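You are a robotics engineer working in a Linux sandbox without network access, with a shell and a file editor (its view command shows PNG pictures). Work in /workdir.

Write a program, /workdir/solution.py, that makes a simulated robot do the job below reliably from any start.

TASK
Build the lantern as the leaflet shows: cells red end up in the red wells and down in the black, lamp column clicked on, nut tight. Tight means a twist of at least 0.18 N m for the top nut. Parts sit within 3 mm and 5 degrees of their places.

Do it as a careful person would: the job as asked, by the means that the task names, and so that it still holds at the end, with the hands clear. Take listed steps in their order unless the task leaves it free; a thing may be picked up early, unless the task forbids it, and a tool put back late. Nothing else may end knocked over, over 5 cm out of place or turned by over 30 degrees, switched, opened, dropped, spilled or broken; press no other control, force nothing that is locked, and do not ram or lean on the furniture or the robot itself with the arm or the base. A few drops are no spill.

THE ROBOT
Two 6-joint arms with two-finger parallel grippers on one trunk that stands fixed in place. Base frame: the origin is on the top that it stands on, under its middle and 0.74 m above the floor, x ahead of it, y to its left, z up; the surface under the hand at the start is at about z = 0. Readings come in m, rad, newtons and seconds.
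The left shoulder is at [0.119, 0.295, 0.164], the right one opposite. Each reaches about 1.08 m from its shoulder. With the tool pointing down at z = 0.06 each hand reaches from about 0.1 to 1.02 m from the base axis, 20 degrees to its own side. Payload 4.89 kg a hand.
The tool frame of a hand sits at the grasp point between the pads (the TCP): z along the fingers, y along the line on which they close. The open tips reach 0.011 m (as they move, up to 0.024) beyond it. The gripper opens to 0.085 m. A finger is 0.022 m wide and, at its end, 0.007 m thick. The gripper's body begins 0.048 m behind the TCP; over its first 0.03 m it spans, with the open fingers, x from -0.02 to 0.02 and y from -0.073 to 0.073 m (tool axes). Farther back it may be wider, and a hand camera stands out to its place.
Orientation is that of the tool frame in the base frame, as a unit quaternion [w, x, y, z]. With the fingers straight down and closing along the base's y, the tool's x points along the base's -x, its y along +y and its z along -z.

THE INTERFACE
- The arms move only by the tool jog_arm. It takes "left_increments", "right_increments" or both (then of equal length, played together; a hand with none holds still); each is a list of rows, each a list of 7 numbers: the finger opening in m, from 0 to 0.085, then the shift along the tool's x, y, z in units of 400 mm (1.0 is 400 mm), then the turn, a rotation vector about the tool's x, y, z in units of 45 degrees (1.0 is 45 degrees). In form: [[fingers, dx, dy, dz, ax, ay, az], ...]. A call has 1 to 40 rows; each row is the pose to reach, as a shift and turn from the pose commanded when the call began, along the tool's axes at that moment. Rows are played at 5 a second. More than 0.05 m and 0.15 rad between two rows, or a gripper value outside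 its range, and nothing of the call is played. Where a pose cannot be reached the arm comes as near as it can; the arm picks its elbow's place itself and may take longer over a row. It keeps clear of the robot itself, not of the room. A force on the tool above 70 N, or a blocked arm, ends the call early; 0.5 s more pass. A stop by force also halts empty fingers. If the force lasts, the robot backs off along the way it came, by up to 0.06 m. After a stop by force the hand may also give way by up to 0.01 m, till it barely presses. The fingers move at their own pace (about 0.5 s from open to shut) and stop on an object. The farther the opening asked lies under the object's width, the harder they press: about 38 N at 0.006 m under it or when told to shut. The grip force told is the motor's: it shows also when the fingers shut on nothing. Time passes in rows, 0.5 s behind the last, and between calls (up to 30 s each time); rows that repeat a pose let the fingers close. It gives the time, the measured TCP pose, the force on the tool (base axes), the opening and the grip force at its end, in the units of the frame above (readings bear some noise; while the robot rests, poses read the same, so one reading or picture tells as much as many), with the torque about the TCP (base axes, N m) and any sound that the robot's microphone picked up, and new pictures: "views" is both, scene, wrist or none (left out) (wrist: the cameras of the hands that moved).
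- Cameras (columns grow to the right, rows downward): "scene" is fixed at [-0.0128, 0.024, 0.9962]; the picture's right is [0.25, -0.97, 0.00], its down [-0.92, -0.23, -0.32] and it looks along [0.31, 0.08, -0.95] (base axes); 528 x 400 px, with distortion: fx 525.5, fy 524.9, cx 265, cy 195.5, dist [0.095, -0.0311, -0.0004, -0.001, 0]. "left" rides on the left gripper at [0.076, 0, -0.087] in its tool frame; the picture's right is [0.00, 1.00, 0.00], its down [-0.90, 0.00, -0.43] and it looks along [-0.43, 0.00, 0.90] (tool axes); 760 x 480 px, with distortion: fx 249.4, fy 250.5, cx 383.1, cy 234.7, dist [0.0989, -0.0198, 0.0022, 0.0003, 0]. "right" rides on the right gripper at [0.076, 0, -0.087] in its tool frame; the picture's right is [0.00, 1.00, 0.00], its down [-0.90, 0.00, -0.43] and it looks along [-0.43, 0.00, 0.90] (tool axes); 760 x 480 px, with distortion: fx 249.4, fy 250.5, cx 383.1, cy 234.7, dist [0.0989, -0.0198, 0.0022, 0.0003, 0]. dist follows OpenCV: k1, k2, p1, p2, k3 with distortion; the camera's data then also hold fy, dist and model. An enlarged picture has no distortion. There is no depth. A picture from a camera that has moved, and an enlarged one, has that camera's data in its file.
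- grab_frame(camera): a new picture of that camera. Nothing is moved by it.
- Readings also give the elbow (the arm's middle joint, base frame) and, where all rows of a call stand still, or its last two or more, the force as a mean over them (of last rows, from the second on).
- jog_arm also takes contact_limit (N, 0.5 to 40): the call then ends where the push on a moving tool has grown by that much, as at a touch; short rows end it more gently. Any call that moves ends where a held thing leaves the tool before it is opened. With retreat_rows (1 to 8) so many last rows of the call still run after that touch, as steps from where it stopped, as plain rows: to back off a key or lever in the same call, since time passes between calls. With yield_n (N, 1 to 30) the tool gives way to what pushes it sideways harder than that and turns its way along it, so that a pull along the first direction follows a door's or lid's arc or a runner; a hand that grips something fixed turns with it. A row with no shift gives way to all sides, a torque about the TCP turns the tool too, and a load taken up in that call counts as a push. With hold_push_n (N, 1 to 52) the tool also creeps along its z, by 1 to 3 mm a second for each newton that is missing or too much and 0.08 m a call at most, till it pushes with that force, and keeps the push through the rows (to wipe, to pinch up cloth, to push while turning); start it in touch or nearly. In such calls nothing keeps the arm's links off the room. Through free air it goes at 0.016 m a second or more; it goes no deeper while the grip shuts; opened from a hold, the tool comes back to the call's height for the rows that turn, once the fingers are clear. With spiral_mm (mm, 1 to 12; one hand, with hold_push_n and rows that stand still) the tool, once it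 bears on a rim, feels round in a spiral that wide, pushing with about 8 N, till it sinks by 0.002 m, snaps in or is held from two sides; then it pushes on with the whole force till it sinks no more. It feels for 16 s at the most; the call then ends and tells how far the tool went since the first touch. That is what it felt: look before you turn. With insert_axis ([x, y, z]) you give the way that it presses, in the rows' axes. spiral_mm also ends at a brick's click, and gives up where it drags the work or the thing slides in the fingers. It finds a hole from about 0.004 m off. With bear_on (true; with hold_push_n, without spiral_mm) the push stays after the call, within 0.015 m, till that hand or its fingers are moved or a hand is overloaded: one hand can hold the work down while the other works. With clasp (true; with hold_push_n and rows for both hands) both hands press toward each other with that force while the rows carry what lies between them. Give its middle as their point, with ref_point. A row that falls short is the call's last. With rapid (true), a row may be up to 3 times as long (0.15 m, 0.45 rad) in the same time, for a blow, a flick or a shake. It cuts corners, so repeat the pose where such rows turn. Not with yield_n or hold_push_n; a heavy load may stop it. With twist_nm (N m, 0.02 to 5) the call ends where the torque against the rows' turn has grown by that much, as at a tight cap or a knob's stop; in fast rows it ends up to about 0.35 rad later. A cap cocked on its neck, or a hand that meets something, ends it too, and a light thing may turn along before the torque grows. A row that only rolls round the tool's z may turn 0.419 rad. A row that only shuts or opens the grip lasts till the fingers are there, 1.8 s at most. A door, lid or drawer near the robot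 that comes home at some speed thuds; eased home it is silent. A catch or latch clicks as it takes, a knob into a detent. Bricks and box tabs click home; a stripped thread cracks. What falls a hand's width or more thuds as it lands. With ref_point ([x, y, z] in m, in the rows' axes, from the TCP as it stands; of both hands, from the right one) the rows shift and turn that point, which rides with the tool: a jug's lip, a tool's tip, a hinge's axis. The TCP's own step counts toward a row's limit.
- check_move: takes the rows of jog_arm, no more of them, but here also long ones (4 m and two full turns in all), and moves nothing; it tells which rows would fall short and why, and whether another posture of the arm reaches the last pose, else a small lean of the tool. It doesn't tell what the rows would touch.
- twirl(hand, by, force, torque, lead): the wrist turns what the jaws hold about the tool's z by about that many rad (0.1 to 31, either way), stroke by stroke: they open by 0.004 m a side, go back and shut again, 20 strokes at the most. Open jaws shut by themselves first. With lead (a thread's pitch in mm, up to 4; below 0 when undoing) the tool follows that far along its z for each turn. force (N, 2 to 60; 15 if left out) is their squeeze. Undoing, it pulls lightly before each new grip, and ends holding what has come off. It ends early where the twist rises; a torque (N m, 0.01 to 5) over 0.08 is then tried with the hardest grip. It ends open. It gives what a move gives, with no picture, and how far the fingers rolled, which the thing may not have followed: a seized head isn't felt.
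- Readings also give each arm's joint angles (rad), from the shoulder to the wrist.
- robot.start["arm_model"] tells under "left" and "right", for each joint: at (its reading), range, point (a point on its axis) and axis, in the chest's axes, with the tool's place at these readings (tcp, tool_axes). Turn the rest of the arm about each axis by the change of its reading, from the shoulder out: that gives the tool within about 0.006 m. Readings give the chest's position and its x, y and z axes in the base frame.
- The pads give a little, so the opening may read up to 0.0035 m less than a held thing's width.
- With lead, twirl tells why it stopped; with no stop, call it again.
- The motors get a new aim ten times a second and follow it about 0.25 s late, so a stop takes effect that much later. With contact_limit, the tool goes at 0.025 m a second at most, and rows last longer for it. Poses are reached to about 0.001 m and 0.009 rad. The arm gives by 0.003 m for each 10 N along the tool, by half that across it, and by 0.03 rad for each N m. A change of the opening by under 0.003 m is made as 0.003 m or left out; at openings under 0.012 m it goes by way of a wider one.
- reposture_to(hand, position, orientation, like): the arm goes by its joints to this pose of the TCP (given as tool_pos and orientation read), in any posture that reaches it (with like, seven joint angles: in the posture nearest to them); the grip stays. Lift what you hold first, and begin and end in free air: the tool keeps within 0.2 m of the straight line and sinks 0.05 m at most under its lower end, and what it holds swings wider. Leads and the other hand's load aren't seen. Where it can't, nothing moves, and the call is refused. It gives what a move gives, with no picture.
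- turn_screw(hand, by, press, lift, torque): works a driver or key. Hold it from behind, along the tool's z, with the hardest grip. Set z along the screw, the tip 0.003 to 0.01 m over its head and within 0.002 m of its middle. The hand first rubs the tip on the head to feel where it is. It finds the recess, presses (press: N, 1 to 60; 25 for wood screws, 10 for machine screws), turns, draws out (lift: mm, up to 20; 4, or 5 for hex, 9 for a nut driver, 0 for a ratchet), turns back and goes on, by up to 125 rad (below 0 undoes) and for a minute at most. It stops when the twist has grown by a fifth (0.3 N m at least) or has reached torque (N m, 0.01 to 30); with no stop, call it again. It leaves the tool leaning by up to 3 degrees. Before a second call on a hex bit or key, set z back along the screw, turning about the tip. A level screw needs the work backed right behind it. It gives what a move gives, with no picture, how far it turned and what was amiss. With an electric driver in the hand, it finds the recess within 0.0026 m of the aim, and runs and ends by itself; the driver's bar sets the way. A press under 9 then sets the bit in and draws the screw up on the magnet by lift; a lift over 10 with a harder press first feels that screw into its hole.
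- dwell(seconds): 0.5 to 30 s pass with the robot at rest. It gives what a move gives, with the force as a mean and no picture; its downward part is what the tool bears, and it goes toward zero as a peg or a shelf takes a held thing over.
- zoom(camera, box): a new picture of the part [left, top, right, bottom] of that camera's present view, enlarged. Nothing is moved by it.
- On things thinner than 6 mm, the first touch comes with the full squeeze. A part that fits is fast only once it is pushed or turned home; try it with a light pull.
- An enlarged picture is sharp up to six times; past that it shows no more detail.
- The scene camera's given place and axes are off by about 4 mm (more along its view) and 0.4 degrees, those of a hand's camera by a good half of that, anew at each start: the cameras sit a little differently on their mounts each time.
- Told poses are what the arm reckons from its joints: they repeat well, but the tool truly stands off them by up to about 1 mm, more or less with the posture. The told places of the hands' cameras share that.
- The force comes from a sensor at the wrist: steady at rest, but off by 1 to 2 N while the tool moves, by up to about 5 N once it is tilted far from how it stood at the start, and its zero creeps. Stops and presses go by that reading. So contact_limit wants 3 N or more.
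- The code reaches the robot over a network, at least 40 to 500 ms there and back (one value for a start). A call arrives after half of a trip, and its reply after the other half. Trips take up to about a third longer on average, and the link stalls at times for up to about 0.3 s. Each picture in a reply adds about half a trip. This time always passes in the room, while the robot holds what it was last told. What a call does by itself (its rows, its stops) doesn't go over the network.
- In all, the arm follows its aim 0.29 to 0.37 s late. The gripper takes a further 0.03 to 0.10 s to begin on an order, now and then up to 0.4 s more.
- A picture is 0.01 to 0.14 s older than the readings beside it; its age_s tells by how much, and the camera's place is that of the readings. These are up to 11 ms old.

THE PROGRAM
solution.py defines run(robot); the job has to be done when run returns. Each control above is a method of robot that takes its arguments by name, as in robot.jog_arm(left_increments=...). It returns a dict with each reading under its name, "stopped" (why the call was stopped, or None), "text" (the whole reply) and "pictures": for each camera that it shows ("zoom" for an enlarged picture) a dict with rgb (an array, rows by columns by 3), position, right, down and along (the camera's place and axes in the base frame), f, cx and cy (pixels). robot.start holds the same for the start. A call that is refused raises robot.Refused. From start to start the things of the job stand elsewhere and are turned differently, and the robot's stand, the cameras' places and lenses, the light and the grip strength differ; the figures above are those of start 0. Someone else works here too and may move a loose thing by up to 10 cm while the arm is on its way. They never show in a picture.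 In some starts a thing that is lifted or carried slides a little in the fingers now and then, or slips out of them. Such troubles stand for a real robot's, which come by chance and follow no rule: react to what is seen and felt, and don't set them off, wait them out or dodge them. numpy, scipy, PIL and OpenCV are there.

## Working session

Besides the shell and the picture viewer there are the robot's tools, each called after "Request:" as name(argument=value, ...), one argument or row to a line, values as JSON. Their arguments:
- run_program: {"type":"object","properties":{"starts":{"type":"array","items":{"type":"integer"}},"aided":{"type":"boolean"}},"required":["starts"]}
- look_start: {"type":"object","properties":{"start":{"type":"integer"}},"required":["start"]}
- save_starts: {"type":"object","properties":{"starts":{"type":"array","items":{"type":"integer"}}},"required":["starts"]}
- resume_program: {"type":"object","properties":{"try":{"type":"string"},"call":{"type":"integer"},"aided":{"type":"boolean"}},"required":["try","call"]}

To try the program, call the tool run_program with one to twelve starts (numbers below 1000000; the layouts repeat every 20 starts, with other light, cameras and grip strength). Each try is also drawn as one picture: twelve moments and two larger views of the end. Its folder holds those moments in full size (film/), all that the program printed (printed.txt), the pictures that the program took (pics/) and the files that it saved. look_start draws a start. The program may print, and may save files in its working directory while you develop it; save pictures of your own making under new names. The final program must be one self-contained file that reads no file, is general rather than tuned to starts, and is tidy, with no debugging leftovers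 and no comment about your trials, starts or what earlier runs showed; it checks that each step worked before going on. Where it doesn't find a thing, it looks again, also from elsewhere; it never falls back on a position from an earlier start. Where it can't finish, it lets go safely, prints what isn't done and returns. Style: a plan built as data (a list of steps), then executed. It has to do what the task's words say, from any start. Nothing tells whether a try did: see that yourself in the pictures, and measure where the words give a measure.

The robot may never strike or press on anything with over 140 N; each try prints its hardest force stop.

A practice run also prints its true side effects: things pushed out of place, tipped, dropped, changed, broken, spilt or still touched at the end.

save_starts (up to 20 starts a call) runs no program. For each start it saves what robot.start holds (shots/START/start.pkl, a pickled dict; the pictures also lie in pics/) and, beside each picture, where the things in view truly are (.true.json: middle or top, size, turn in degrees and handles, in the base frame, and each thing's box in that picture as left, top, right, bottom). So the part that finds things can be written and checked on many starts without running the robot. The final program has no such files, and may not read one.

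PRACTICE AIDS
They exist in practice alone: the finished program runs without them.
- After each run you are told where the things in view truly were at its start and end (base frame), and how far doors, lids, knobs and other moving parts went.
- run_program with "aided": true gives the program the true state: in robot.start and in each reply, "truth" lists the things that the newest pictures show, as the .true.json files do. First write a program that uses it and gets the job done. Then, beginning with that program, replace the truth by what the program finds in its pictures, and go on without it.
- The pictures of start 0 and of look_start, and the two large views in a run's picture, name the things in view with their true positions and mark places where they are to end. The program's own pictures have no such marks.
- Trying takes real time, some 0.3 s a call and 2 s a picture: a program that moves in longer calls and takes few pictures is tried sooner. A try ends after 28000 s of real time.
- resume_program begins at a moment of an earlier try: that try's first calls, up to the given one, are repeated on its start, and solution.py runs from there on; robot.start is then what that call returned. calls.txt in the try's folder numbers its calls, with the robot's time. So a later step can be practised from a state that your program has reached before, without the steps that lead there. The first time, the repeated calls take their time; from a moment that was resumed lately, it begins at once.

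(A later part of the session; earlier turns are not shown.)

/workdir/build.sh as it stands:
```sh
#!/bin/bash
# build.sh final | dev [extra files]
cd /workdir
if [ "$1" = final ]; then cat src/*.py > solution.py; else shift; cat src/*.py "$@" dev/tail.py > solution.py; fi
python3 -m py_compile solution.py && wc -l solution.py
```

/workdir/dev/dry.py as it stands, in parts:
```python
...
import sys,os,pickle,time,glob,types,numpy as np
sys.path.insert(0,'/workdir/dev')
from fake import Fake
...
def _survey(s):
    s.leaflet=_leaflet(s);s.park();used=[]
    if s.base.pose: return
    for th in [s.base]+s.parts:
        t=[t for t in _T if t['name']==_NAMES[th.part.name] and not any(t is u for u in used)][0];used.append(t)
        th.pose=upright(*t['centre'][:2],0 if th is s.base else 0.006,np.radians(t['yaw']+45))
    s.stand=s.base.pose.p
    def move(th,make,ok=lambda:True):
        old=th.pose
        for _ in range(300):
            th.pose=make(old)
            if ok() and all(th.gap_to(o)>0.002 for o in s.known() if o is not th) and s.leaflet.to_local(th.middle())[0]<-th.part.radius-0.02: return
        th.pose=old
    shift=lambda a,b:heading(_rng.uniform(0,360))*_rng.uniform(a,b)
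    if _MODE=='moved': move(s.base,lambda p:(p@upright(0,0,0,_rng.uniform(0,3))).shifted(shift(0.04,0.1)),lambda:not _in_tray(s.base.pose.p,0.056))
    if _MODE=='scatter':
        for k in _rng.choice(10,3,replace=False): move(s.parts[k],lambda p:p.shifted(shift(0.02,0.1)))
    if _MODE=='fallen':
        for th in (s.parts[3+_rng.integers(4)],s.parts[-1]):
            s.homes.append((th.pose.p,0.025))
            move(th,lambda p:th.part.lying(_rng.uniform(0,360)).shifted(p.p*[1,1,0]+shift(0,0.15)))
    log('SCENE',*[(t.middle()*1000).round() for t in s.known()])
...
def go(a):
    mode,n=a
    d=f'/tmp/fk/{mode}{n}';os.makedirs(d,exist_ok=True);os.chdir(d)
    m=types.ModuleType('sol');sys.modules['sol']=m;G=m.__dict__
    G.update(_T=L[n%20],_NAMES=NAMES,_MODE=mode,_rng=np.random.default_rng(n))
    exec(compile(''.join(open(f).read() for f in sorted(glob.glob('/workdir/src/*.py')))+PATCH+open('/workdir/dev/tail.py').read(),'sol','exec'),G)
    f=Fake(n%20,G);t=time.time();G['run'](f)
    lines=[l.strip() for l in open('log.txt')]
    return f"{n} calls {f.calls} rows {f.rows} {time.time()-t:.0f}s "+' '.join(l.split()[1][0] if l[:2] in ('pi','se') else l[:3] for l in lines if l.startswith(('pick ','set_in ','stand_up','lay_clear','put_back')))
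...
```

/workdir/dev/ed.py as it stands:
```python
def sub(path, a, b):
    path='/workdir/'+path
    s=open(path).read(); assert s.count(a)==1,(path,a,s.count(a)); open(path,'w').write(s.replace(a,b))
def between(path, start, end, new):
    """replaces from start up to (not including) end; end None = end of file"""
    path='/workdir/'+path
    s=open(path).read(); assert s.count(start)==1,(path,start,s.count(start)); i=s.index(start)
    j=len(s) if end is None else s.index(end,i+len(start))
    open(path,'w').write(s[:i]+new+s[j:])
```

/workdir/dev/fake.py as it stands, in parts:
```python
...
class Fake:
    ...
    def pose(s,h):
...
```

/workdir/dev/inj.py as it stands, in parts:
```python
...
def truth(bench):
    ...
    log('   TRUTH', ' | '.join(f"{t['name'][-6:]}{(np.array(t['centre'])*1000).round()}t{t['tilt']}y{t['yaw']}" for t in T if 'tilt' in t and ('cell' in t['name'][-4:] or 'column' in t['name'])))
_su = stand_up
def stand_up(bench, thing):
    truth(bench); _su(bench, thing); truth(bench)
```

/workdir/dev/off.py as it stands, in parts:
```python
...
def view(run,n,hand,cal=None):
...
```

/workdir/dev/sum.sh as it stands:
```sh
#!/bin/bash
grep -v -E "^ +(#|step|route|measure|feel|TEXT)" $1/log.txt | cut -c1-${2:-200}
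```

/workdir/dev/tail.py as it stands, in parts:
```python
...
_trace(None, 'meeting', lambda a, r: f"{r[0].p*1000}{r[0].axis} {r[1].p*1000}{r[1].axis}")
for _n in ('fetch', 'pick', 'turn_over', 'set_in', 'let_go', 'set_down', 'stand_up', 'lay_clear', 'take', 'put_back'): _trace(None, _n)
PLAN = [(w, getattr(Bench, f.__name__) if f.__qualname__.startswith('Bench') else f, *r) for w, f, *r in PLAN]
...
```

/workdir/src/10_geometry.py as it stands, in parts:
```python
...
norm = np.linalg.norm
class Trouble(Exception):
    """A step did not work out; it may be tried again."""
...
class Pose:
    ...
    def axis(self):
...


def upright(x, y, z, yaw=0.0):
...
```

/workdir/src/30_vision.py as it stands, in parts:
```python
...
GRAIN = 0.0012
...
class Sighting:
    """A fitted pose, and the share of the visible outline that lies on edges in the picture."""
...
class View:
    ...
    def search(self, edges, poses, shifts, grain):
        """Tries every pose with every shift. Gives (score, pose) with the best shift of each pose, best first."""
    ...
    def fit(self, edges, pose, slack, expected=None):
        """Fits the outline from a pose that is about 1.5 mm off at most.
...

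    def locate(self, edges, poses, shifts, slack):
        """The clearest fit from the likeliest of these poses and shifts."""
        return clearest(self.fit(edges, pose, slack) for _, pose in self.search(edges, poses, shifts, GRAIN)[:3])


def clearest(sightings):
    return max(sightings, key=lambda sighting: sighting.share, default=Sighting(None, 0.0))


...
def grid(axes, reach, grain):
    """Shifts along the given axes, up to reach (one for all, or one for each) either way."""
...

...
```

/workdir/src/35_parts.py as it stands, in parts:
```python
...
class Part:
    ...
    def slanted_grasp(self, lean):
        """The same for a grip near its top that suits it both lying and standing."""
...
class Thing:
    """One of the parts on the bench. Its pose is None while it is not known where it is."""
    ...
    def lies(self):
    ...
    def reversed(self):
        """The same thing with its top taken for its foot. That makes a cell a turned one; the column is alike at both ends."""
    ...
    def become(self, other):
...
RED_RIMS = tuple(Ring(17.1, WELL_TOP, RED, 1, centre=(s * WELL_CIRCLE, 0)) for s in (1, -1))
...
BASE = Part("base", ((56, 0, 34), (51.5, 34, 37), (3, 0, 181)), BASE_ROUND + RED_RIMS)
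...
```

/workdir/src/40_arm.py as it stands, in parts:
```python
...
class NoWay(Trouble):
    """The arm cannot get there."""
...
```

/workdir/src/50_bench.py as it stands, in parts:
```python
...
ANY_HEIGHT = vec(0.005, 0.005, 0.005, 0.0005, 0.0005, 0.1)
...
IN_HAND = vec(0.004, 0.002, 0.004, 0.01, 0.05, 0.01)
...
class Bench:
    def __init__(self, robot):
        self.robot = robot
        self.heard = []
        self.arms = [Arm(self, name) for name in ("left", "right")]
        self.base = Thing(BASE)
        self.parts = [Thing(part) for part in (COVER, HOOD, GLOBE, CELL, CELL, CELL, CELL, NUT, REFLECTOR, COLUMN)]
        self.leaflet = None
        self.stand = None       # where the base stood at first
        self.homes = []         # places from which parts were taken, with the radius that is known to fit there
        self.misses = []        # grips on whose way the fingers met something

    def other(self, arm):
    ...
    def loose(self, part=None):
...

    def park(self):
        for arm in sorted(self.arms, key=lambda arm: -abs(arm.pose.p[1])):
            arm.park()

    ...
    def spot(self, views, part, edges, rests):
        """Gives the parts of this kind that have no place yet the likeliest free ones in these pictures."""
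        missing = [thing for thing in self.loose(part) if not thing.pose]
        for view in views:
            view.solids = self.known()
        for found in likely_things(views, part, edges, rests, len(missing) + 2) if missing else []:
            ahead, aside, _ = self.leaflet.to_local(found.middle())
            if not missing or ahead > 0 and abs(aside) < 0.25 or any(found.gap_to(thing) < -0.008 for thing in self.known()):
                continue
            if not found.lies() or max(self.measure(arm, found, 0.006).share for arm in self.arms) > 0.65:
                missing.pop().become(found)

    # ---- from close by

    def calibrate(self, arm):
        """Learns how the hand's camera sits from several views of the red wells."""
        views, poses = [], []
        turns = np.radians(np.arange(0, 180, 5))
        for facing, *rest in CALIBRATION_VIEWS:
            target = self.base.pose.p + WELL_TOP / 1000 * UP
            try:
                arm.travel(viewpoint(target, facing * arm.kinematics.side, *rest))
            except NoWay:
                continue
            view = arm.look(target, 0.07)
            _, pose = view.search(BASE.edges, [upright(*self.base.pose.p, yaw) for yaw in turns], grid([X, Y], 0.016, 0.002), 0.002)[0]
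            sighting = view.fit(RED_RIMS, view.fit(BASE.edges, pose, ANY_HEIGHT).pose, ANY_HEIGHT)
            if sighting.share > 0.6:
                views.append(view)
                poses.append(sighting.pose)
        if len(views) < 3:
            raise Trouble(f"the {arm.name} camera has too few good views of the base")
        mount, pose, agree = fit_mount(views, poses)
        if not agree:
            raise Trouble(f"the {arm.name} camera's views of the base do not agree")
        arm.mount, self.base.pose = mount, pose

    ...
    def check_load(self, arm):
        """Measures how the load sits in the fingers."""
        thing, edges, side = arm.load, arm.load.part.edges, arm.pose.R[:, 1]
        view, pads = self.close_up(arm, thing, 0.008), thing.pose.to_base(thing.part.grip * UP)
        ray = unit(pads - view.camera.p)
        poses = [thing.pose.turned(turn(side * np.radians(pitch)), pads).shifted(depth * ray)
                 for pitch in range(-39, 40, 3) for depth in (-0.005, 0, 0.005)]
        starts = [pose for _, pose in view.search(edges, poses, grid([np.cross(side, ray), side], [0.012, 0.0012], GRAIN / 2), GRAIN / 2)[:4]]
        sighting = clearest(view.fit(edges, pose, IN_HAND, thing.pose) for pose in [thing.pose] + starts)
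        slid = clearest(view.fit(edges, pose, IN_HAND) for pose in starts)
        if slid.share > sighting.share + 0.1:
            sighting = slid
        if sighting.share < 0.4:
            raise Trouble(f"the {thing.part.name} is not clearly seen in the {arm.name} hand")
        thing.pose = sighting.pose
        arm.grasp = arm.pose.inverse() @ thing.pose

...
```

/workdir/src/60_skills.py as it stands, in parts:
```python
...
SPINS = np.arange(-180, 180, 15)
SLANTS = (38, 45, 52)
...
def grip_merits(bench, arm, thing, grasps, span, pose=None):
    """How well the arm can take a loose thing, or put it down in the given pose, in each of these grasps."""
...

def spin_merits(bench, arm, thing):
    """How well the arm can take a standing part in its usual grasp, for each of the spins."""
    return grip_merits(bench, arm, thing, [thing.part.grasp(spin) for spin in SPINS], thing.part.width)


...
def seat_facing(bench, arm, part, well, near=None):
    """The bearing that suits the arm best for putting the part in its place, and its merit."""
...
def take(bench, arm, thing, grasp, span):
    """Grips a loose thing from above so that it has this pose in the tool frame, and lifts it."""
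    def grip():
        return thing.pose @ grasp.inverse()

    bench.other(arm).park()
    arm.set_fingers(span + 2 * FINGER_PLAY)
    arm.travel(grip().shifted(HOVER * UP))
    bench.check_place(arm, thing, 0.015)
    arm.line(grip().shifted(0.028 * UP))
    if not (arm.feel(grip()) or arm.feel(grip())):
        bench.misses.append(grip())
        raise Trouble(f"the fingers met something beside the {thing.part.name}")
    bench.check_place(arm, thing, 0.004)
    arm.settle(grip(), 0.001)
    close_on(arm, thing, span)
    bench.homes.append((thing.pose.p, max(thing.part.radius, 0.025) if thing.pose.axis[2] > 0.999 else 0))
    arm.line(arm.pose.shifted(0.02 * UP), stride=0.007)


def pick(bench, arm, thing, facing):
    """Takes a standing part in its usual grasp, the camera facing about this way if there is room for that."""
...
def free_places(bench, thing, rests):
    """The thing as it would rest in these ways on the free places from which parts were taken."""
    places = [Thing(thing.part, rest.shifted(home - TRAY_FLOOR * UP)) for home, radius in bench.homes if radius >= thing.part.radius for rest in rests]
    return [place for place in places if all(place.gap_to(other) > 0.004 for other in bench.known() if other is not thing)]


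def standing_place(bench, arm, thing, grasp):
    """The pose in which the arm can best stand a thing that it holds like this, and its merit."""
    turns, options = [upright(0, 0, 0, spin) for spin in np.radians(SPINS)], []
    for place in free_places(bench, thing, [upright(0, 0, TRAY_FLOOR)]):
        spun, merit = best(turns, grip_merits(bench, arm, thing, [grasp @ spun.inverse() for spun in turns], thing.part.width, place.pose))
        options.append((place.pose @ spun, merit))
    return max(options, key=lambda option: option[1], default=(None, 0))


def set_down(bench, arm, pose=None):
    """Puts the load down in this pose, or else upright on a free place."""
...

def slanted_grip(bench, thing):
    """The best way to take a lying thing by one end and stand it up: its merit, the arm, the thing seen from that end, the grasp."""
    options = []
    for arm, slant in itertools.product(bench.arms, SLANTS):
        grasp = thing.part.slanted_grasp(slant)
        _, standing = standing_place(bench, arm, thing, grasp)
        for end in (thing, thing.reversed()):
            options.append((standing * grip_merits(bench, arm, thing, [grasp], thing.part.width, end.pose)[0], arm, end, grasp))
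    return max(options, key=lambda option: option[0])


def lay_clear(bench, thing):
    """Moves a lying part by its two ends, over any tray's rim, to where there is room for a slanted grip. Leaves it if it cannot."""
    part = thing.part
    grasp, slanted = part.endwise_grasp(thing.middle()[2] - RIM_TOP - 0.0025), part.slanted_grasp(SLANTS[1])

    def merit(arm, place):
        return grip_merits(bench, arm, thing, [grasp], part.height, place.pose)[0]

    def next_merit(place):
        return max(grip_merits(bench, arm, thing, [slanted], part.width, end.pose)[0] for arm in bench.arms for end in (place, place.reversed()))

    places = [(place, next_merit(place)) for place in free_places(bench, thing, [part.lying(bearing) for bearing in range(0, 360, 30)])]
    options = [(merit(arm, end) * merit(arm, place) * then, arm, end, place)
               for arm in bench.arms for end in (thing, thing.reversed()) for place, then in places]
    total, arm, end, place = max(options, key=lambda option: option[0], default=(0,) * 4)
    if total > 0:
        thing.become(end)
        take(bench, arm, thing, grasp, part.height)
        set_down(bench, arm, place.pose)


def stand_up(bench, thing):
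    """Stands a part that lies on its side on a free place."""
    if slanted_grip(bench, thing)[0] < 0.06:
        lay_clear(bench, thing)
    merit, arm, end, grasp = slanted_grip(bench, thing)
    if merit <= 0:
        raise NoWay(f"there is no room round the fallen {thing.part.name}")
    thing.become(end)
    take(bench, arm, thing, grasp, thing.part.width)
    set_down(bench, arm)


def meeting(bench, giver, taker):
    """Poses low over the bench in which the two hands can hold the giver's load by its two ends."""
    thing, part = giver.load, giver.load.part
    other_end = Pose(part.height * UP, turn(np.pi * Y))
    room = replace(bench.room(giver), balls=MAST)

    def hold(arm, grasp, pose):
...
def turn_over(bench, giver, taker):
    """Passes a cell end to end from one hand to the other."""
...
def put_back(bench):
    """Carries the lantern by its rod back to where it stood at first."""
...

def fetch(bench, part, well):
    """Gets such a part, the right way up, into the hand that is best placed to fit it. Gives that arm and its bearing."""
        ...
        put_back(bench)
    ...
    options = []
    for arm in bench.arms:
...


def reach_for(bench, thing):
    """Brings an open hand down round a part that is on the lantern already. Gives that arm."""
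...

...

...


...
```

```bash
cd /workdir && cat > /tmp/e.py <<'E'
import sys;sys.path.insert(0,'/workdir/dev')
from ed import sub,between
S='src/60_skills.py'
sub(S,'''def spin_merits(bench, arm, thing):
    """How well the arm can take a standing part in its usual grasp, for each of the spins."""
    return grip_merits(bench, arm, thing, [thing.part.grasp(spin) for spin in SPINS], thing.part.width)
''','''def spin_merits(bench, arm, thing, pose=None):
    """How well the arm can take a standing part in its usual grasp, for each of the spins."""
    return grip_merits(bench, arm, thing, [thing.part.grasp(spin) for spin in SPINS], thing.part.width, pose)
''')
sub(S,'''    bench.homes.append((thing.pose.p, max(thing.part.radius, 0.025) if thing.pose.axis[2] > 0.999 else 0))
''','''    bench.note_home(thing)
''')
sub(S,'''on the free places from which parts were taken."""''','''on the free places where parts have stood."""''')
sub(S,'''        options.append((place.pose @ spun, merit))
''','''        options.append((place.pose @ spun, merit * max(0.05, spin_merits(bench, arm, thing, place.pose).max())))
''')
between(S,'def slanted_grip(bench','def lay_clear','''def slanted_grip(bench, thing):
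    """The best way to take a part that lies or is hemmed in, and to stand it elsewhere.

    Gives its merit, the arm, the thing as seen from the side that is taken, and the grasp.
    """
    part, options = thing.part, []
    if thing.lies():
        sides, grasps = (thing, thing.reversed()), [part.slanted_grasp(slant) for slant in SLANTS]
    else:
        sides = [Thing(part, thing.pose @ upright(0, 0, 0, spin)) for spin in np.radians(SPINS)]
        grasps = [replace(part, lean=lean).grasp() for lean in (0, 18, 33)]
    for arm, grasp in itertools.product(bench.arms, grasps):
        _, standing = standing_place(bench, arm, thing, grasp)
        options += [(standing * grip_merits(bench, arm, thing, [grasp], part.width, side.pose)[0], arm, side, grasp) for side in sides]
    return max(options, key=lambda option: option[0])


''')
between(S,'def stand_up(bench','def meeting','''def stand_clear(bench, things):
    """Stands one of these parts, which lie or are hemmed in, on a free place."""
    thing = max(things, key=lambda thing: slanted_grip(bench, thing)[0])
    if thing.lies() and slanted_grip(bench, thing)[0] < 0.05:
        lay_clear(bench, thing)
    merit, arm, side, grasp = slanted_grip(bench, thing)
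    if merit <= 0:
        raise NoWay(f"there is no room round the {thing.part.name}")
    thing.become(side)
    take(bench, arm, thing, grasp, thing.part.width)
    set_down(bench, arm)


''')
between(S,'def fetch(bench','def reach_for','''def best_fetch(bench, part, well, things):
    """The best way to get one of these things into a hand as this part: its merit, that arm, its bearing, the arm that picks, the thing."""
    options = []
    for arm in bench.arms:
        facing, merit = seat_facing(bench, arm, part, well)
        for thing in things:
            if not thing.lies():
                picker = arm if thing.part is part else bench.other(arm)
                mine, others = (spin_merits(bench, hand, thing).max() for hand in (picker, bench.other(picker)))
                options.append((merit * mine * (1.2 - 0.2 * others) * (1 if picker is arm else 0.5), arm, facing, picker, thing))
    return max(options, key=lambda option: option[0], default=(0,) * 5)


def fetch(bench, part, well):
    """Gets such a part, the right way up, into the hand that is best placed to fit it. Gives that arm and its bearing."""
    things = [thing for thing in bench.loose(part) if thing.pose]
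    if not things:
        raise Trouble(f"no {part.name} is in sight")
    if max(seat_facing(bench, arm, part, well)[1] for arm in bench.arms) < 0.1 and norm(bench.base.pose.p - bench.stand) > 0.02:
        put_back(bench)
    if best_fetch(bench, part, well, things)[0] <= 0:
        stand_clear(bench, things)
    merit, arm, facing, picker, thing = best_fetch(bench, part, well, things)
    if merit <= 0:
        raise NoWay(f"no hand can bring the {part.name} to its place")
    pick(bench, picker, thing, facing if picker is arm else 90 * picker.kinematics.side)
    if picker is not arm:
        turn_over(bench, picker, arm)
    return arm, facing


''')
B='src/50_bench.py'
sub(B,'''# places from which parts were taken, with''','''# places where parts have stood, with''')
sub(B,'''    def park(self):
        for arm in sorted''','''    def note_home(self, thing):
        self.homes = [home for home in self.homes if norm(home[0] - thing.pose.p) > 0.01]
        self.homes.append((thing.pose.p, max(thing.part.radius, 0.025) if thing.pose.axis[2] > 0.999 else 0))

    def park(self):
        for arm in sorted''')
sub(B,'''                missing.pop().become(found)
''','''                missing.pop().become(found)
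                self.note_home(found)
''')
sub('dev/dry.py',"    s.stand=s.base.pose.p\n","    s.stand=s.base.pose.p\n    for th in s.parts: s.note_home(th)\n")
sub('dev/dry.py',"            s.homes.append((th.pose.p,0.025))\n","")
sub('dev/dry.py',"'stand_up'","'stand_clear'")
sub('dev/tail.py',"'stand_up'","'stand_clear'")
sub('dev/inj.py','''_su = stand_up
def stand_up(bench, thing):
    truth(bench); _su(bench, thing); truth(bench)''','''_su = stand_clear
def stand_clear(bench, things):
    truth(bench); _su(bench, things); truth(bench)''')
E
python3 /tmp/e.py; export OMP_NUM_THREADS=1 OPENBLAS_NUM_THREADS=1;  python3 dev/dry.py scatter $(seq 60 159) 2>&1 | grep -E "put|sta|^[a-zA-Z]|calls [0-9][0-9] " | cut -c1-160 | head -40; python3 dev/dry.py fallen $(seq 20 79) 2>&1 | grep -E "lay|^[a-zA-Z]|calls [0-9][0-9] " | cut -c1-160 | head -40
```

```text
61 calls 229 rows 1123 6s r r r r r l r l l l r r l l l l l l sta r r
111 calls 230 rows 1130 5s r r r r r l r l l l r r r r l l r r sta r r
34 calls 253 rows 1373 7s r r l l l r sta l r r r sta lay r r r r l l l l r r
50 calls 247 rows 1237 8s r r r r r l sta lay r l l l sta l l r r l l l l l l
51 calls 249 rows 1198 7s r r r r r l sta lay r l l l sta l l r r l l l l r r
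56 calls 239 rows 1160 6s r r r r r l sta lay l l r r sta r r r r l l l l l l
73 calls 240 rows 1159 7s r r r r r l sta l l l l sta lay l l r r l l l l r r
```

```bash
cd /workdir && ./build.sh dev dev/p1.py dev/inj.py
```

```text
1867 solution.py
```

Request:
run_program(
  starts=[36,37],
  aided=true,
)

```text
start 36: the program ran to its end; ended at 105 s after 69 calls; force stops 0; side effects: none; picture: runs/025_start36/film.png
truly, at the start (base frame, m): lantern base middle [0.238, 0.046, 0.091], turned -73.0 degrees; lantern cell middle [0.26, 0.285, 0.031], turned 180.0 degrees; lantern cell middle [0.26, 0.225, 0.031], turned 180.0 degrees; lantern cell middle [0.32, 0.285, 0.031], turned 180.0 degrees; lantern cell middle [0.32, 0.225, 0.031], turned 180.0 degrees; cell cover middle [0.289, -0.153, 0.032], turned -178.0 degrees; reflector cone middle [0.29, 0.17, 0.014], turned 180.0 degrees; lantern globe middle [0.291, -0.276, 0.044], turned -178.0 degrees; lantern hood middle [0.414, -0.187, 0.022], turned -178.0 degrees; lamp column middle [0.38, 0.285, 0.026], turned 180.0 degrees; top nut middle [0.38, 0.185, 0.014], turned 180.0 degrees; lantern leaflet middle [0.611, -0.037, 0.133], turned -89.0 degrees; blue shorts middle [0.421, 0.541, 0.034], its own corners (two of the hem, then the upper outer ends) [[0.431, 0.587, 0.001], [0.302, 0.578, 0.001], [0.303, 0.473, 0.005], [0.451, 0.448, 0.002]], the middle of its top edge [0.345, 0.521, 0.001], 18% lying open; globe tray middle [0.349, -0.209, 0.007], turned -88.0 degrees; cell tray middle [0.32, 0.23, 0.007], turned -90.0 degrees
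truly, at the end (base frame, m): lantern base middle [0.238, 0.046, 0.091], turned -73.0 degrees; lantern cell middle [0.26, 0.285, 0.031], turned 180.0 degrees; lantern cell middle [0.278, 0.238, 0.019], turned 98.0 degrees; lantern cell middle [0.32, 0.285, 0.031], turned 180.0 degrees; lantern cell middle [0.32, 0.225, 0.031], turned 180.0 degrees; cell cover middle [0.289, -0.153, 0.032], turned -178.0 degrees; reflector cone middle [0.29, 0.17, 0.014], turned 180.0 degrees; lantern globe middle [0.291, -0.276, 0.044], turned -178.0 degrees; lantern hood middle [0.414, -0.187, 0.022], turned -178.0 degrees; lamp column middle [0.38, 0.285, 0.026], turned 180.0 degrees; top nut middle [0.38, 0.185, 0.014], turned 180.0 degrees
cell into the first red well, red end up: the cell slipped out of the right hand
CRASH s())]
                                                                                                                 ~~~~~~~~~~^^
  File "solution.py", line 623, in lies
    return abs(self.pose.axis[2]) < 0.7
               ^^^^^^^^^^^^^^
AttributeError: 'NoneType' object has no attribute 'axis'

start 37: the program ran to its end; ended at 245 s after 151 calls; force stops 0; side effects: none; picture: runs/025_start37/film.png
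truly, at the start (base frame, m): lantern base middle [0.233, 0.031, 0.091], turned -81.0 degrees; lantern cell middle [0.266, 0.291, 0.031], turned 174.0 degrees; lantern cell middle [0.26, 0.232, 0.031], turned 174.0 degrees; lantern cell middle [0.325, 0.285, 0.031], turned 174.0 degrees; lantern cell middle [0.32, 0.226, 0.031], turned 174.0 degrees; cell cover middle [0.287, -0.142, 0.032], turned 180.0 degrees; reflector cone middle [0.284, 0.174, 0.014], turned 174.0 degrees; lantern globe middle [0.285, -0.265, 0.044], turned 180.0 degrees; lantern hood middle [0.411, -0.18, 0.022], turned 180.0 degrees; lamp column middle [0.385, 0.28, 0.026], turned 174.0 degrees; top nut middle [0.375, 0.18, 0.014], turned 174.0 degrees; lantern leaflet middle [0.638, 0.056, 0.133], turned -85.0 degrees; blue shorts middle [0.421, 0.541, 0.034], its own corners (two of the hem, then the upper outer ends) [[0.431, 0.587, 0.001], [0.302, 0.578, 0.001], [0.303, 0.474, 0.005], [0.451, 0.448, 0.002]], the middle of its top edge [0.345, 0.521, 0.001], 18% lying open; globe tray middle [0.345, -0.2, 0.007], turned -90.0 degrees
truly, at the end (base frame, m): lantern base middle [0.234, 0.03, 0.091], turned -81.0 degrees; lantern cell middle [0.244, 0.251, 0.031], turned 162.0 degrees; lantern cell middle [0.263, 0.226, 0.031], turned 175.0 degrees; lantern cell middle [0.258, 0.013, 0.037], turned -147.0 degrees; lantern cell middle [0.28, 0.205, 0.031], turned 138.0 degrees; cell cover middle [0.287, -0.142, 0.032], turned 180.0 degrees; reflector cone middle [0.282, 0.171, 0.014], turned 173.0 degrees; lantern globe middle [0.285, -0.265, 0.044], turned 180.0 degrees; lantern hood middle [0.411, -0.18, 0.022], turned 180.0 degrees; lamp column middle [0.385, 0.28, 0.026], turned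 174.0 degrees; top nut middle [0.375, 0.18, 0.014], turned 174.0 degrees
cell into the first red well, red end up: the cell slipped out of the right hand
cell into the second red well, red end up: the cell slipped out of the right hand
CRASH s())]
                                                                                                                 ~~~~~~~~~~^^
  File "solution.py", line 623, in lies
    return abs(self.pose.axis[2]) < 0.7
               ^^^^^^^^^^^^^^
AttributeError: 'NoneType' object has no attribute 'axis'
```

```bash
cd /workdir && cat > /tmp/e.py <<'E'
import sys;sys.path.insert(0,'/workdir/dev')
from ed import sub,between
V='src/30_vision.py'
sub(V,'''        return clearest(self.fit(edges, pose, slack) for _, pose in self.search(edges, poses, shifts, GRAIN)[:3])


def clearest(sightings):
    return max(sightings, key=lambda sighting: sighting.share, default=Sighting(None, 0.0))
''','''        likeliest = [pose for _, pose in self.search(edges, poses, shifts, GRAIN)[:3]]
        return clearest(self.fit(edges, pose, slack) for pose in likeliest or poses[:1])


def clearest(sightings):
    return max(sightings, key=lambda sighting: sighting.share)
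''')
B='src/50_bench.py'
sub(B,'''        starts = [pose for _, pose in view.search(edges, poses, grid([np.cross(side, ray), side], [0.012, 0.0012], GRAIN / 2), GRAIN / 2)[:4]]
        sighting = clearest(view.fit(edges, pose, IN_HAND, thing.pose) for pose in [thing.pose] + starts)
''','''        shifts = grid([np.cross(side, ray), side], [0.012, 0.0012], GRAIN / 2)
        starts = [thing.pose] + [pose for _, pose in view.search(edges, poses, shifts, GRAIN / 2)[:4]]
        sighting = clearest(view.fit(edges, pose, IN_HAND, thing.pose) for pose in starts)
''')
sub(B,'''            _, pose = view.search(BASE.edges, [upright(*self.base.pose.p, yaw) for yaw in turns], grid([X, Y], 0.016, 0.002), 0.002)[0]
            sighting = view.fit(RED_RIMS, view.fit(BASE.edges, pose, ANY_HEIGHT).pose, ANY_HEIGHT)
''','''            rough = view.locate(BASE.edges, [upright(*self.base.pose.p, yaw) for yaw in turns], grid([X, Y], 0.016, 0.002), ANY_HEIGHT, 0.002)
            sighting = view.fit(RED_RIMS, rough.pose, ANY_HEIGHT)
''')
sub(V,'''    def locate(self, edges, poses, shifts, slack):''','''    def locate(self, edges, poses, shifts, slack, grain=GRAIN):''')
sub(V,'''self.search(edges, poses, shifts, GRAIN)[:3]]''','''self.search(edges, poses, shifts, grain)[:3]]''')
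E
python3 /tmp/e.py; ./build.sh dev dev/p1.py dev/inj.py; dev/sum.sh runs/025_start37 260 | grep -E "DROP|survey|PRINT|TRUTH" | head -20
```

```text
1869 solution.py
   TRUTH n cell[266. 291.  31.]t0y174.0 | n cell[260. 232.  31.]t0y174.0 | n cell[325. 285.  31.]t0y174.0 | n cell[320. 226.  31.]t0y174.0 | column[385. 280.  26.]t0y174.0
survey base [234.  30.  -0.] | cover [ 287. -141.    6.] | hood [ 411. -179.    6.] | globe [ 285. -263.    6.] | cell [267. 291.   6.] | cell [326. 285.   6.] | cell [321. 225.   6.] | cell [261. 231.   6.] | nut [377. 179.   6.] | reflector [285. 173.   6.] 
   TRUTH n cell[266. 291.  31.]t0y174.0 | n cell[260. 232.  31.]t0y174.0 | n cell[325. 285.  31.]t0y174.0 | n cell[320. 226.  31.]t0y174.0 | column[385. 280.  26.]t0y174.0
   TRUTH n cell[266. 291.  31.]t0y174.0 | n cell[260. 232.  31.]t0y174.0 | n cell[325. 285.  31.]t0y174.0 | n cell[320. 226.  31.]t0y174.0 | column[385. 280.  26.]t0y174.0
   TRUTH n cell[266. 291.  31.]t0y174.0 | n cell[260. 232.  31.]t0y174.0 | n cell[325. 285.  31.]t0y174.0 | n cell[320. 226.  31.]t0y174.0 | column[385. 280.  26.]t0y174.0
DROP cell [246.45 253.25 135.77]
PRINT cell into the first red well, red end up: the cell slipped out of the right hand
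survey base [233.  30.  -0.] | cover [ 286. -142.    6.] | hood [ 410. -180.    6.] | globe [ 284. -265.    6.] | cell [325. 285.   6.] | cell [319. 225.   6.] | cell [243. 251.   6.] | cell [263. 226.   6.] | nut [375. 180.   6.] | reflector [284. 174.   6.] 
   TRUTH n cell[244. 251.  31.]t0y162.0 | n cell[263. 226.  31.]t0y175.0 | n cell[258.  13.  37.]t0y-147.0 | n cell[320. 226.  31.]t0y174.0 | column[385. 280.  26.]t0y174.0
DROP cell [284.5  179.46  97.36]
PRINT cell into the second red well, red end up: the cell slipped out of the right hand
    bench.survey()
  File "solution.py", line 1062, in survey
```

Request:
run_program(
  starts=[36,37],
  aided=true,
)

```text
start 36: the program ran to its end; ended at 1229 s after 1061 calls; force stops 0; side effects: none; picture: runs/026_start36/film.png
truly, at the start (base frame, m): lantern base middle [0.238, 0.046, 0.091], turned -73.0 degrees; lantern cell middle [0.26, 0.285, 0.031], turned 180.0 degrees; lantern cell middle [0.26, 0.225, 0.031], turned 180.0 degrees; lantern cell middle [0.32, 0.285, 0.031], turned 180.0 degrees; lantern cell middle [0.32, 0.225, 0.031], turned 180.0 degrees; cell cover middle [0.289, -0.153, 0.032], turned -178.0 degrees; reflector cone middle [0.29, 0.17, 0.014], turned 180.0 degrees; lantern globe middle [0.291, -0.276, 0.044], turned -178.0 degrees; lantern hood middle [0.414, -0.187, 0.022], turned -178.0 degrees; lamp column middle [0.38, 0.285, 0.026], turned 180.0 degrees; top nut middle [0.38, 0.185, 0.014], turned 180.0 degrees; lantern leaflet middle [0.611, -0.037, 0.133], turned -89.0 degrees; blue shorts middle [0.421, 0.541, 0.034], its own corners (two of the hem, then the upper outer ends) [[0.431, 0.587, 0.001], [0.302, 0.578, 0.001], [0.303, 0.473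, 0.005], [0.451, 0.448, 0.002]], the middle of its top edge [0.345, 0.521, 0.001], 18% lying open; globe tray middle [0.349, -0.209, 0.007], turned -88.0 degrees; cell tray middle [0.32, 0.23, 0.007], turned -90.0 degrees
truly, at the end (base frame, m): lantern base middle [0.238, 0.045, 0.091], turned -73.0 degrees; cell cover middle [0.238, 0.045, 0.06], turned -100.0 degrees; reflector cone middle [0.287, 0.113, 0.008], turned -124.0 degrees; lantern globe middle [0.291, -0.276, 0.044], turned -178.0 degrees; lantern hood middle [0.414, -0.187, 0.022], turned -178.0 degrees; lamp column middle [0.382, 0.286, 0.026], turned -160.0 degrees; top nut middle [0.381, 0.256, 0.021], turned -11.0 degrees; cell tray middle [0.32, 0.23, 0.007], turned -90.0 degrees; blue shorts middle [0.421, 0.541, 0.033], its own corners (two of the hem, then the upper outer ends) [[0.431, 0.587, 0.001], [0.302, 0.578, 0.001], [0.303, 0.473, 0.005], [0.451, 0.448, 0.002]], the middle of its top edge [0.345, 0.521, 0.001], 18% lying open; lantern leaflet middle [0.611, -0.037, 0.133], turned -89.0 degrees
cell into the first red well, red end up: the cell slipped out of the right hand
cell into the second red well, red end up: the cell is not where it was
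cell into the second red well, red end up: the cell slipped out of the right hand
cell into the first black well, red end down: the cell slipped out of the left hand
cell into the second black well, red end down: the cell slipped out of the right hand
lamp column clicked on: the fingers met something beside the lamp column
lamp column clicked on: the lamp column slipped out of the right hand
lamp column clicked on: the lamp column is not where it was
lamp column clicked on: the lamp column is not where it was
lamp column clicked on: the lamp column is not where it was
lamp column clicked on: the lamp column is not where it was
lamp column clicked on: the lamp column is not where it was
lamp column clicked on: the lamp column is not where it was
CRASH     ~~~~~~~~~~^^^^^^^^^^^^^
  File "solution.py", line 1854, in dump_state
    _STATES[_S['n']] = pickle.dumps((tag, st)); log(f"STATE {_S['n']} {tag}")
                       ~~~~~~~~~~~~^^^^^^^^^^^
_pickle.PicklingError: Can't pickle <class '<run_path>.Pose'>: import of module '<run_path>' failed

start 37: the program ran to its end; ended at 784 s after 448 calls; force stops 0; side effects: none; picture: runs/026_start37/film.png
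truly, at the start (base frame, m): lantern base middle [0.233, 0.031, 0.091], turned -81.0 degrees; lantern cell middle [0.266, 0.291, 0.031], turned 174.0 degrees; lantern cell middle [0.26, 0.232, 0.031], turned 174.0 degrees; lantern cell middle [0.325, 0.285, 0.031], turned 174.0 degrees; lantern cell middle [0.32, 0.226, 0.031], turned 174.0 degrees; cell cover middle [0.287, -0.142, 0.032], turned 180.0 degrees; reflector cone middle [0.284, 0.174, 0.014], turned 174.0 degrees; lantern globe middle [0.285, -0.265, 0.044], turned 180.0 degrees; lantern hood middle [0.411, -0.18, 0.022], turned 180.0 degrees; lamp column middle [0.385, 0.28, 0.026], turned 174.0 degrees; top nut middle [0.375, 0.18, 0.014], turned 174.0 degrees; lantern leaflet middle [0.638, 0.056, 0.133], turned -85.0 degrees; blue shorts middle [0.421, 0.541, 0.034], its own corners (two of the hem, then the upper outer ends) [[0.431, 0.587, 0.001], [0.302, 0.578, 0.001], [0.303, 0.474, 0.005], [0.451, 0.448, 0.002]], the middle of its top edge [0.345, 0.521, 0.001], 18% lying open; globe tray middle [0.345, -0.2, 0.007], turned -90.0 degrees
truly, at the end (base frame, m): lantern base middle [0.23, 0.028, 0.091], turned -81.0 degrees; lantern cell middle [0.254, 0.011, 0.037], turned 172.0 degrees; lantern cell middle [0.207, 0.045, 0.037], turned 162.0 degrees; lantern cell middle [0.213, 0.004, 0.037], turned -11.0 degrees; lantern cell middle [0.248, 0.052, 0.037], turned -136.0 degrees; cell cover middle [0.287, -0.142, 0.032], turned 180.0 degrees; reflector cone middle [0.276, 0.176, 0.014], turned 168.0 degrees; lantern globe middle [0.285, -0.265, 0.044], turned 180.0 degrees; lantern hood middle [0.411, -0.18, 0.022], turned 180.0 degrees; lamp column middle [0.402, 0.281, 0.026],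 turned 163.0 degrees; top nut middle [0.375, 0.18, 0.014], turned 174.0 degrees; globe tray middle [0.345, -0.2, 0.007], turned -90.0 degrees; cell tray middle [0.32, 0.231, 0.007], turned -96.0 degrees; lantern leaflet middle [0.638, 0.056, 0.133], turned -85.0 degrees
cell into the first red well, red end up: the cell slipped out of the right hand
cell into the second red well, red end up: the cell slipped out of the right hand
cell into the first black well, red end down: the cell slipped out of the right hand
cell into the second black well, red end down: the cell slipped out of the left hand
cell into the second black well, red end down: the fingers met something beside the cell
CRASH     ~~~~~~~~~~^^^^^^^^^^^^^
  File "solution.py", line 1854, in dump_state
    _STATES[_S['n']] = pickle.dumps((tag, st)); log(f"STATE {_S['n']} {tag}")
                       ~~~~~~~~~~~~^^^^^^^^^^^
_pickle.PicklingError: Can't pickle <class '<run_path>.Pose'>: import of module '<run_path>' failed
```

```bash
cd /workdir && dev/sum.sh runs/026_start36 330 | grep -E "DROP|survey|PRINT|stand_clear|lay_clear|take|set_down|check_place.*(column)|STATE" | sed -e 's/cover \[[^]]*\] | hood \[[^]]*\] | globe \[[^]]*\] | //' -e 's/\. / /g' -e 's/  */ /g' | cut -c1-260 | head -90
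```

```text
STATE 0 raise the hands
STATE 6 find the parts
survey base [237 47 -0.] | cell [259 287 6.] | cell [319 287 6.] | cell [319 227 6.] | cell [259 226 6.] | nut [379 186 6.] | reflector [289 171 6.] | lamp column [379 287 6.] cpu18.0
STATE 18 calibrate the left camera
STATE 32 calibrate the right camera
STATE 46 cell into the first red well, red end up
 take right cell 0.026
DROP cell [192.75 291.42 99.97]
PRINT cell into the first red well, red end up: the cell slipped out of the right hand
survey base [236 47 -0.] | cell [ 99 171 11.][ 0.63 0.78 -0 ] | cell [258 287 6.] | cell [318 286 6.] | cell [318 226 6.] | nut [378 186 6.] | reflector [288 171 6.] | lamp column [378 286 6.] cpu64.2
 take right cell 0.026
STATE 131 cell into the second red well, red end up
 take right cell 0.026
 !! take the cell is not where it was
PRINT cell into the second red well, red end up: the cell is not where it was
survey base [236 47 -0.] | cell [101 170 12.][ 0.59 0.81 -0 ] | cell [252 264 6.] | cell [318 226 6.] | nut [378 186 6.] | reflector [288 171 6.] | lamp column [378 286 6.] cpu64.8
 take right cell 0.026
DROP cell [318.55 210.98 111.14]
PRINT cell into the second red well, red end up: the cell slipped out of the right hand
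survey base [236 47 -0.] | cell [290 207 16.][ 0.71 -0.71 0 ] | cell [ 99 171 11.][ 0.63 0.78 -0 ] | cell [318 226 6.] | nut [378 186 6.] | reflector [285 115 6.] | lamp column [378 286 6.] cpu66.4
 take right cell 0.026
STATE 231 cell into the first black well, red end down
 stand_clear
 take right cell 0.026
 set_down right
 take left cell 0.026
DROP cell [337.28 231.11 121.87]
PRINT cell into the first black well, red end down: the cell slipped out of the left hand
survey base [236 47 -0.] | cell [270 230 17.][0.99 0.1 0 ] | cell [ 99 171 11.][ 0.63 0.78 -0 ] | nut [378 186 6.] | reflector [284 115 6.] | lamp column [378 286 6.] cpu65.9
 stand_clear
 take right cell 0.026
 set_down right
 take right cell 0.026
STATE 368 cell into the second black well, red end down
 stand_clear
 take right cell 0.026
 set_down right
 take right cell 0.026
DROP cell [374.27 176.48 117.35]
PRINT cell into the second black well, red end down: the cell slipped out of the right hand
survey base [236 47 -0.] | cell [374 198 18.][-0.59 -0.81 -0 ] | nut None | reflector [285 115 6.] | lamp column [378 287 6.] cpu73.1
 stand_clear
 take left cell 0.026
 set_down left
 take left cell 0.026
STATE 535 cover over the cells
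 take right cover 0.032
STATE 571 lamp column clicked on
 take right lamp column 0.022
 check_place right lamp column 0.015 pic#574 share 0.95 [379.92 285.79 6.9 ] tilt[0 0.] cpu0.1
 !! take the fingers met something beside the lamp column
PRINT lamp column clicked on: the fingers met something beside the lamp column
survey base [237 45 -0.] | hood [ 414 -187 6.] | globe [ 290 -276 6.] | nut None | reflector [285 115 6.] | lamp column [378 286 6.] cpu22.2
 take right lamp column 0.022
 check_place right lamp column 0.015 pic#639 share 0.79 [380 286.12 6.31] tilt[-0 -0.] cpu0.1
 check_place right lamp column 0.004 pic#642 share 0.72 [380 285.59 7.04] tilt[-0 -0.] cpu0.2
DROP lamp column [354.08 278.93 108.46]
PRINT lamp column clicked on: the lamp column slipped out of the right hand
survey base [237 45 -0.] | hood [ 413 -187 6.] | globe [ 290 -276 6.] | nut None | reflector [284 114 6.] | lamp column [390 383 13.][0.54 0.84 0 ] cpu39.3
 stand_clear
 take left lamp column 0.022
 check_place left lamp column 0.015 pic#713 share 0.91 [392.1 382.11 12.14] tilt[90 90.]v cpu0.2
 check_place left lamp column 0.004 pic#716 share 0.80 [392.17 382.36 12 ] tilt[90 90.]v cpu0.1
 set_down left
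 take right lamp column 0.022
 check_place right lamp column 0.015 pic#731 share 0.57 [381.46 286.74 6.99] tilt[0.22 0.04] cpu0.3
 !! check_place the lamp column is not where it was
 !! take the lamp column is not where it was
PRINT lamp column clicked on: the lamp column is not where it was
survey base [237 45 -0.] | hood [ 413 -187 6.] | globe [ 290 -276 6.] | nut None | reflector [284 115 6.] | lamp column [379 288 6.] cpu21.6
 take right lamp column 0.022
 check_place right lamp column 0.015 pic#796 share 0.57 [381.58 286.83 6.99] tilt[ 0 -0.] cpu0.3
 !! check_place the lamp column is not where it was
 !! take the lamp column is not where it was
PRINT lamp column clicked on: the lamp column is not where it was
survey base [237 45 -0.] | hood [ 413 -187 6.] | globe [ 290 -276 6.] | nut None | reflector [285 115 6.] | lamp column [379 288 6.] cpu21.9
 take right lamp column 0.022
 check_place right lamp column 0.015 pic#861 share 0.57 [381.62 286.35 7.13] tilt[-0 -0.] cpu0.4
 !! check_place the lamp column is not where it was
 !! take the lamp column is not where it was
PRINT lamp column clicked on: the lamp column is not where it was
survey base [237 45 -0.] | hood [ 414 -187 6.] | globe [ 290 -276 6.] | nut None | reflector [284 115 6.] | lamp column [379 288 6.] cpu21.6
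 take right lamp column 0.022
 check_place right lamp column 0.015 pic#926 share 0.57 [381.4 287.18 6.83] tilt[ 0 -0.] cpu0.3
 !! check_place the lamp column is not where it was
 !! take the lamp column is not where it was
PRINT lamp column clicked on: the lamp column is not where it was
survey base [237 45 -0.] | hood [ 413 -187 6.] | globe [ 290 -276 6.] | nut None | reflector [284 115 6.] | lamp column [379 288 6.] cpu22.1
 take right lamp column 0.022
 check_place right lamp column 0.015 pic#991 share 0.59 [381.55 286.89 6.93] tilt[ 0 -0.] cpu0.3
```

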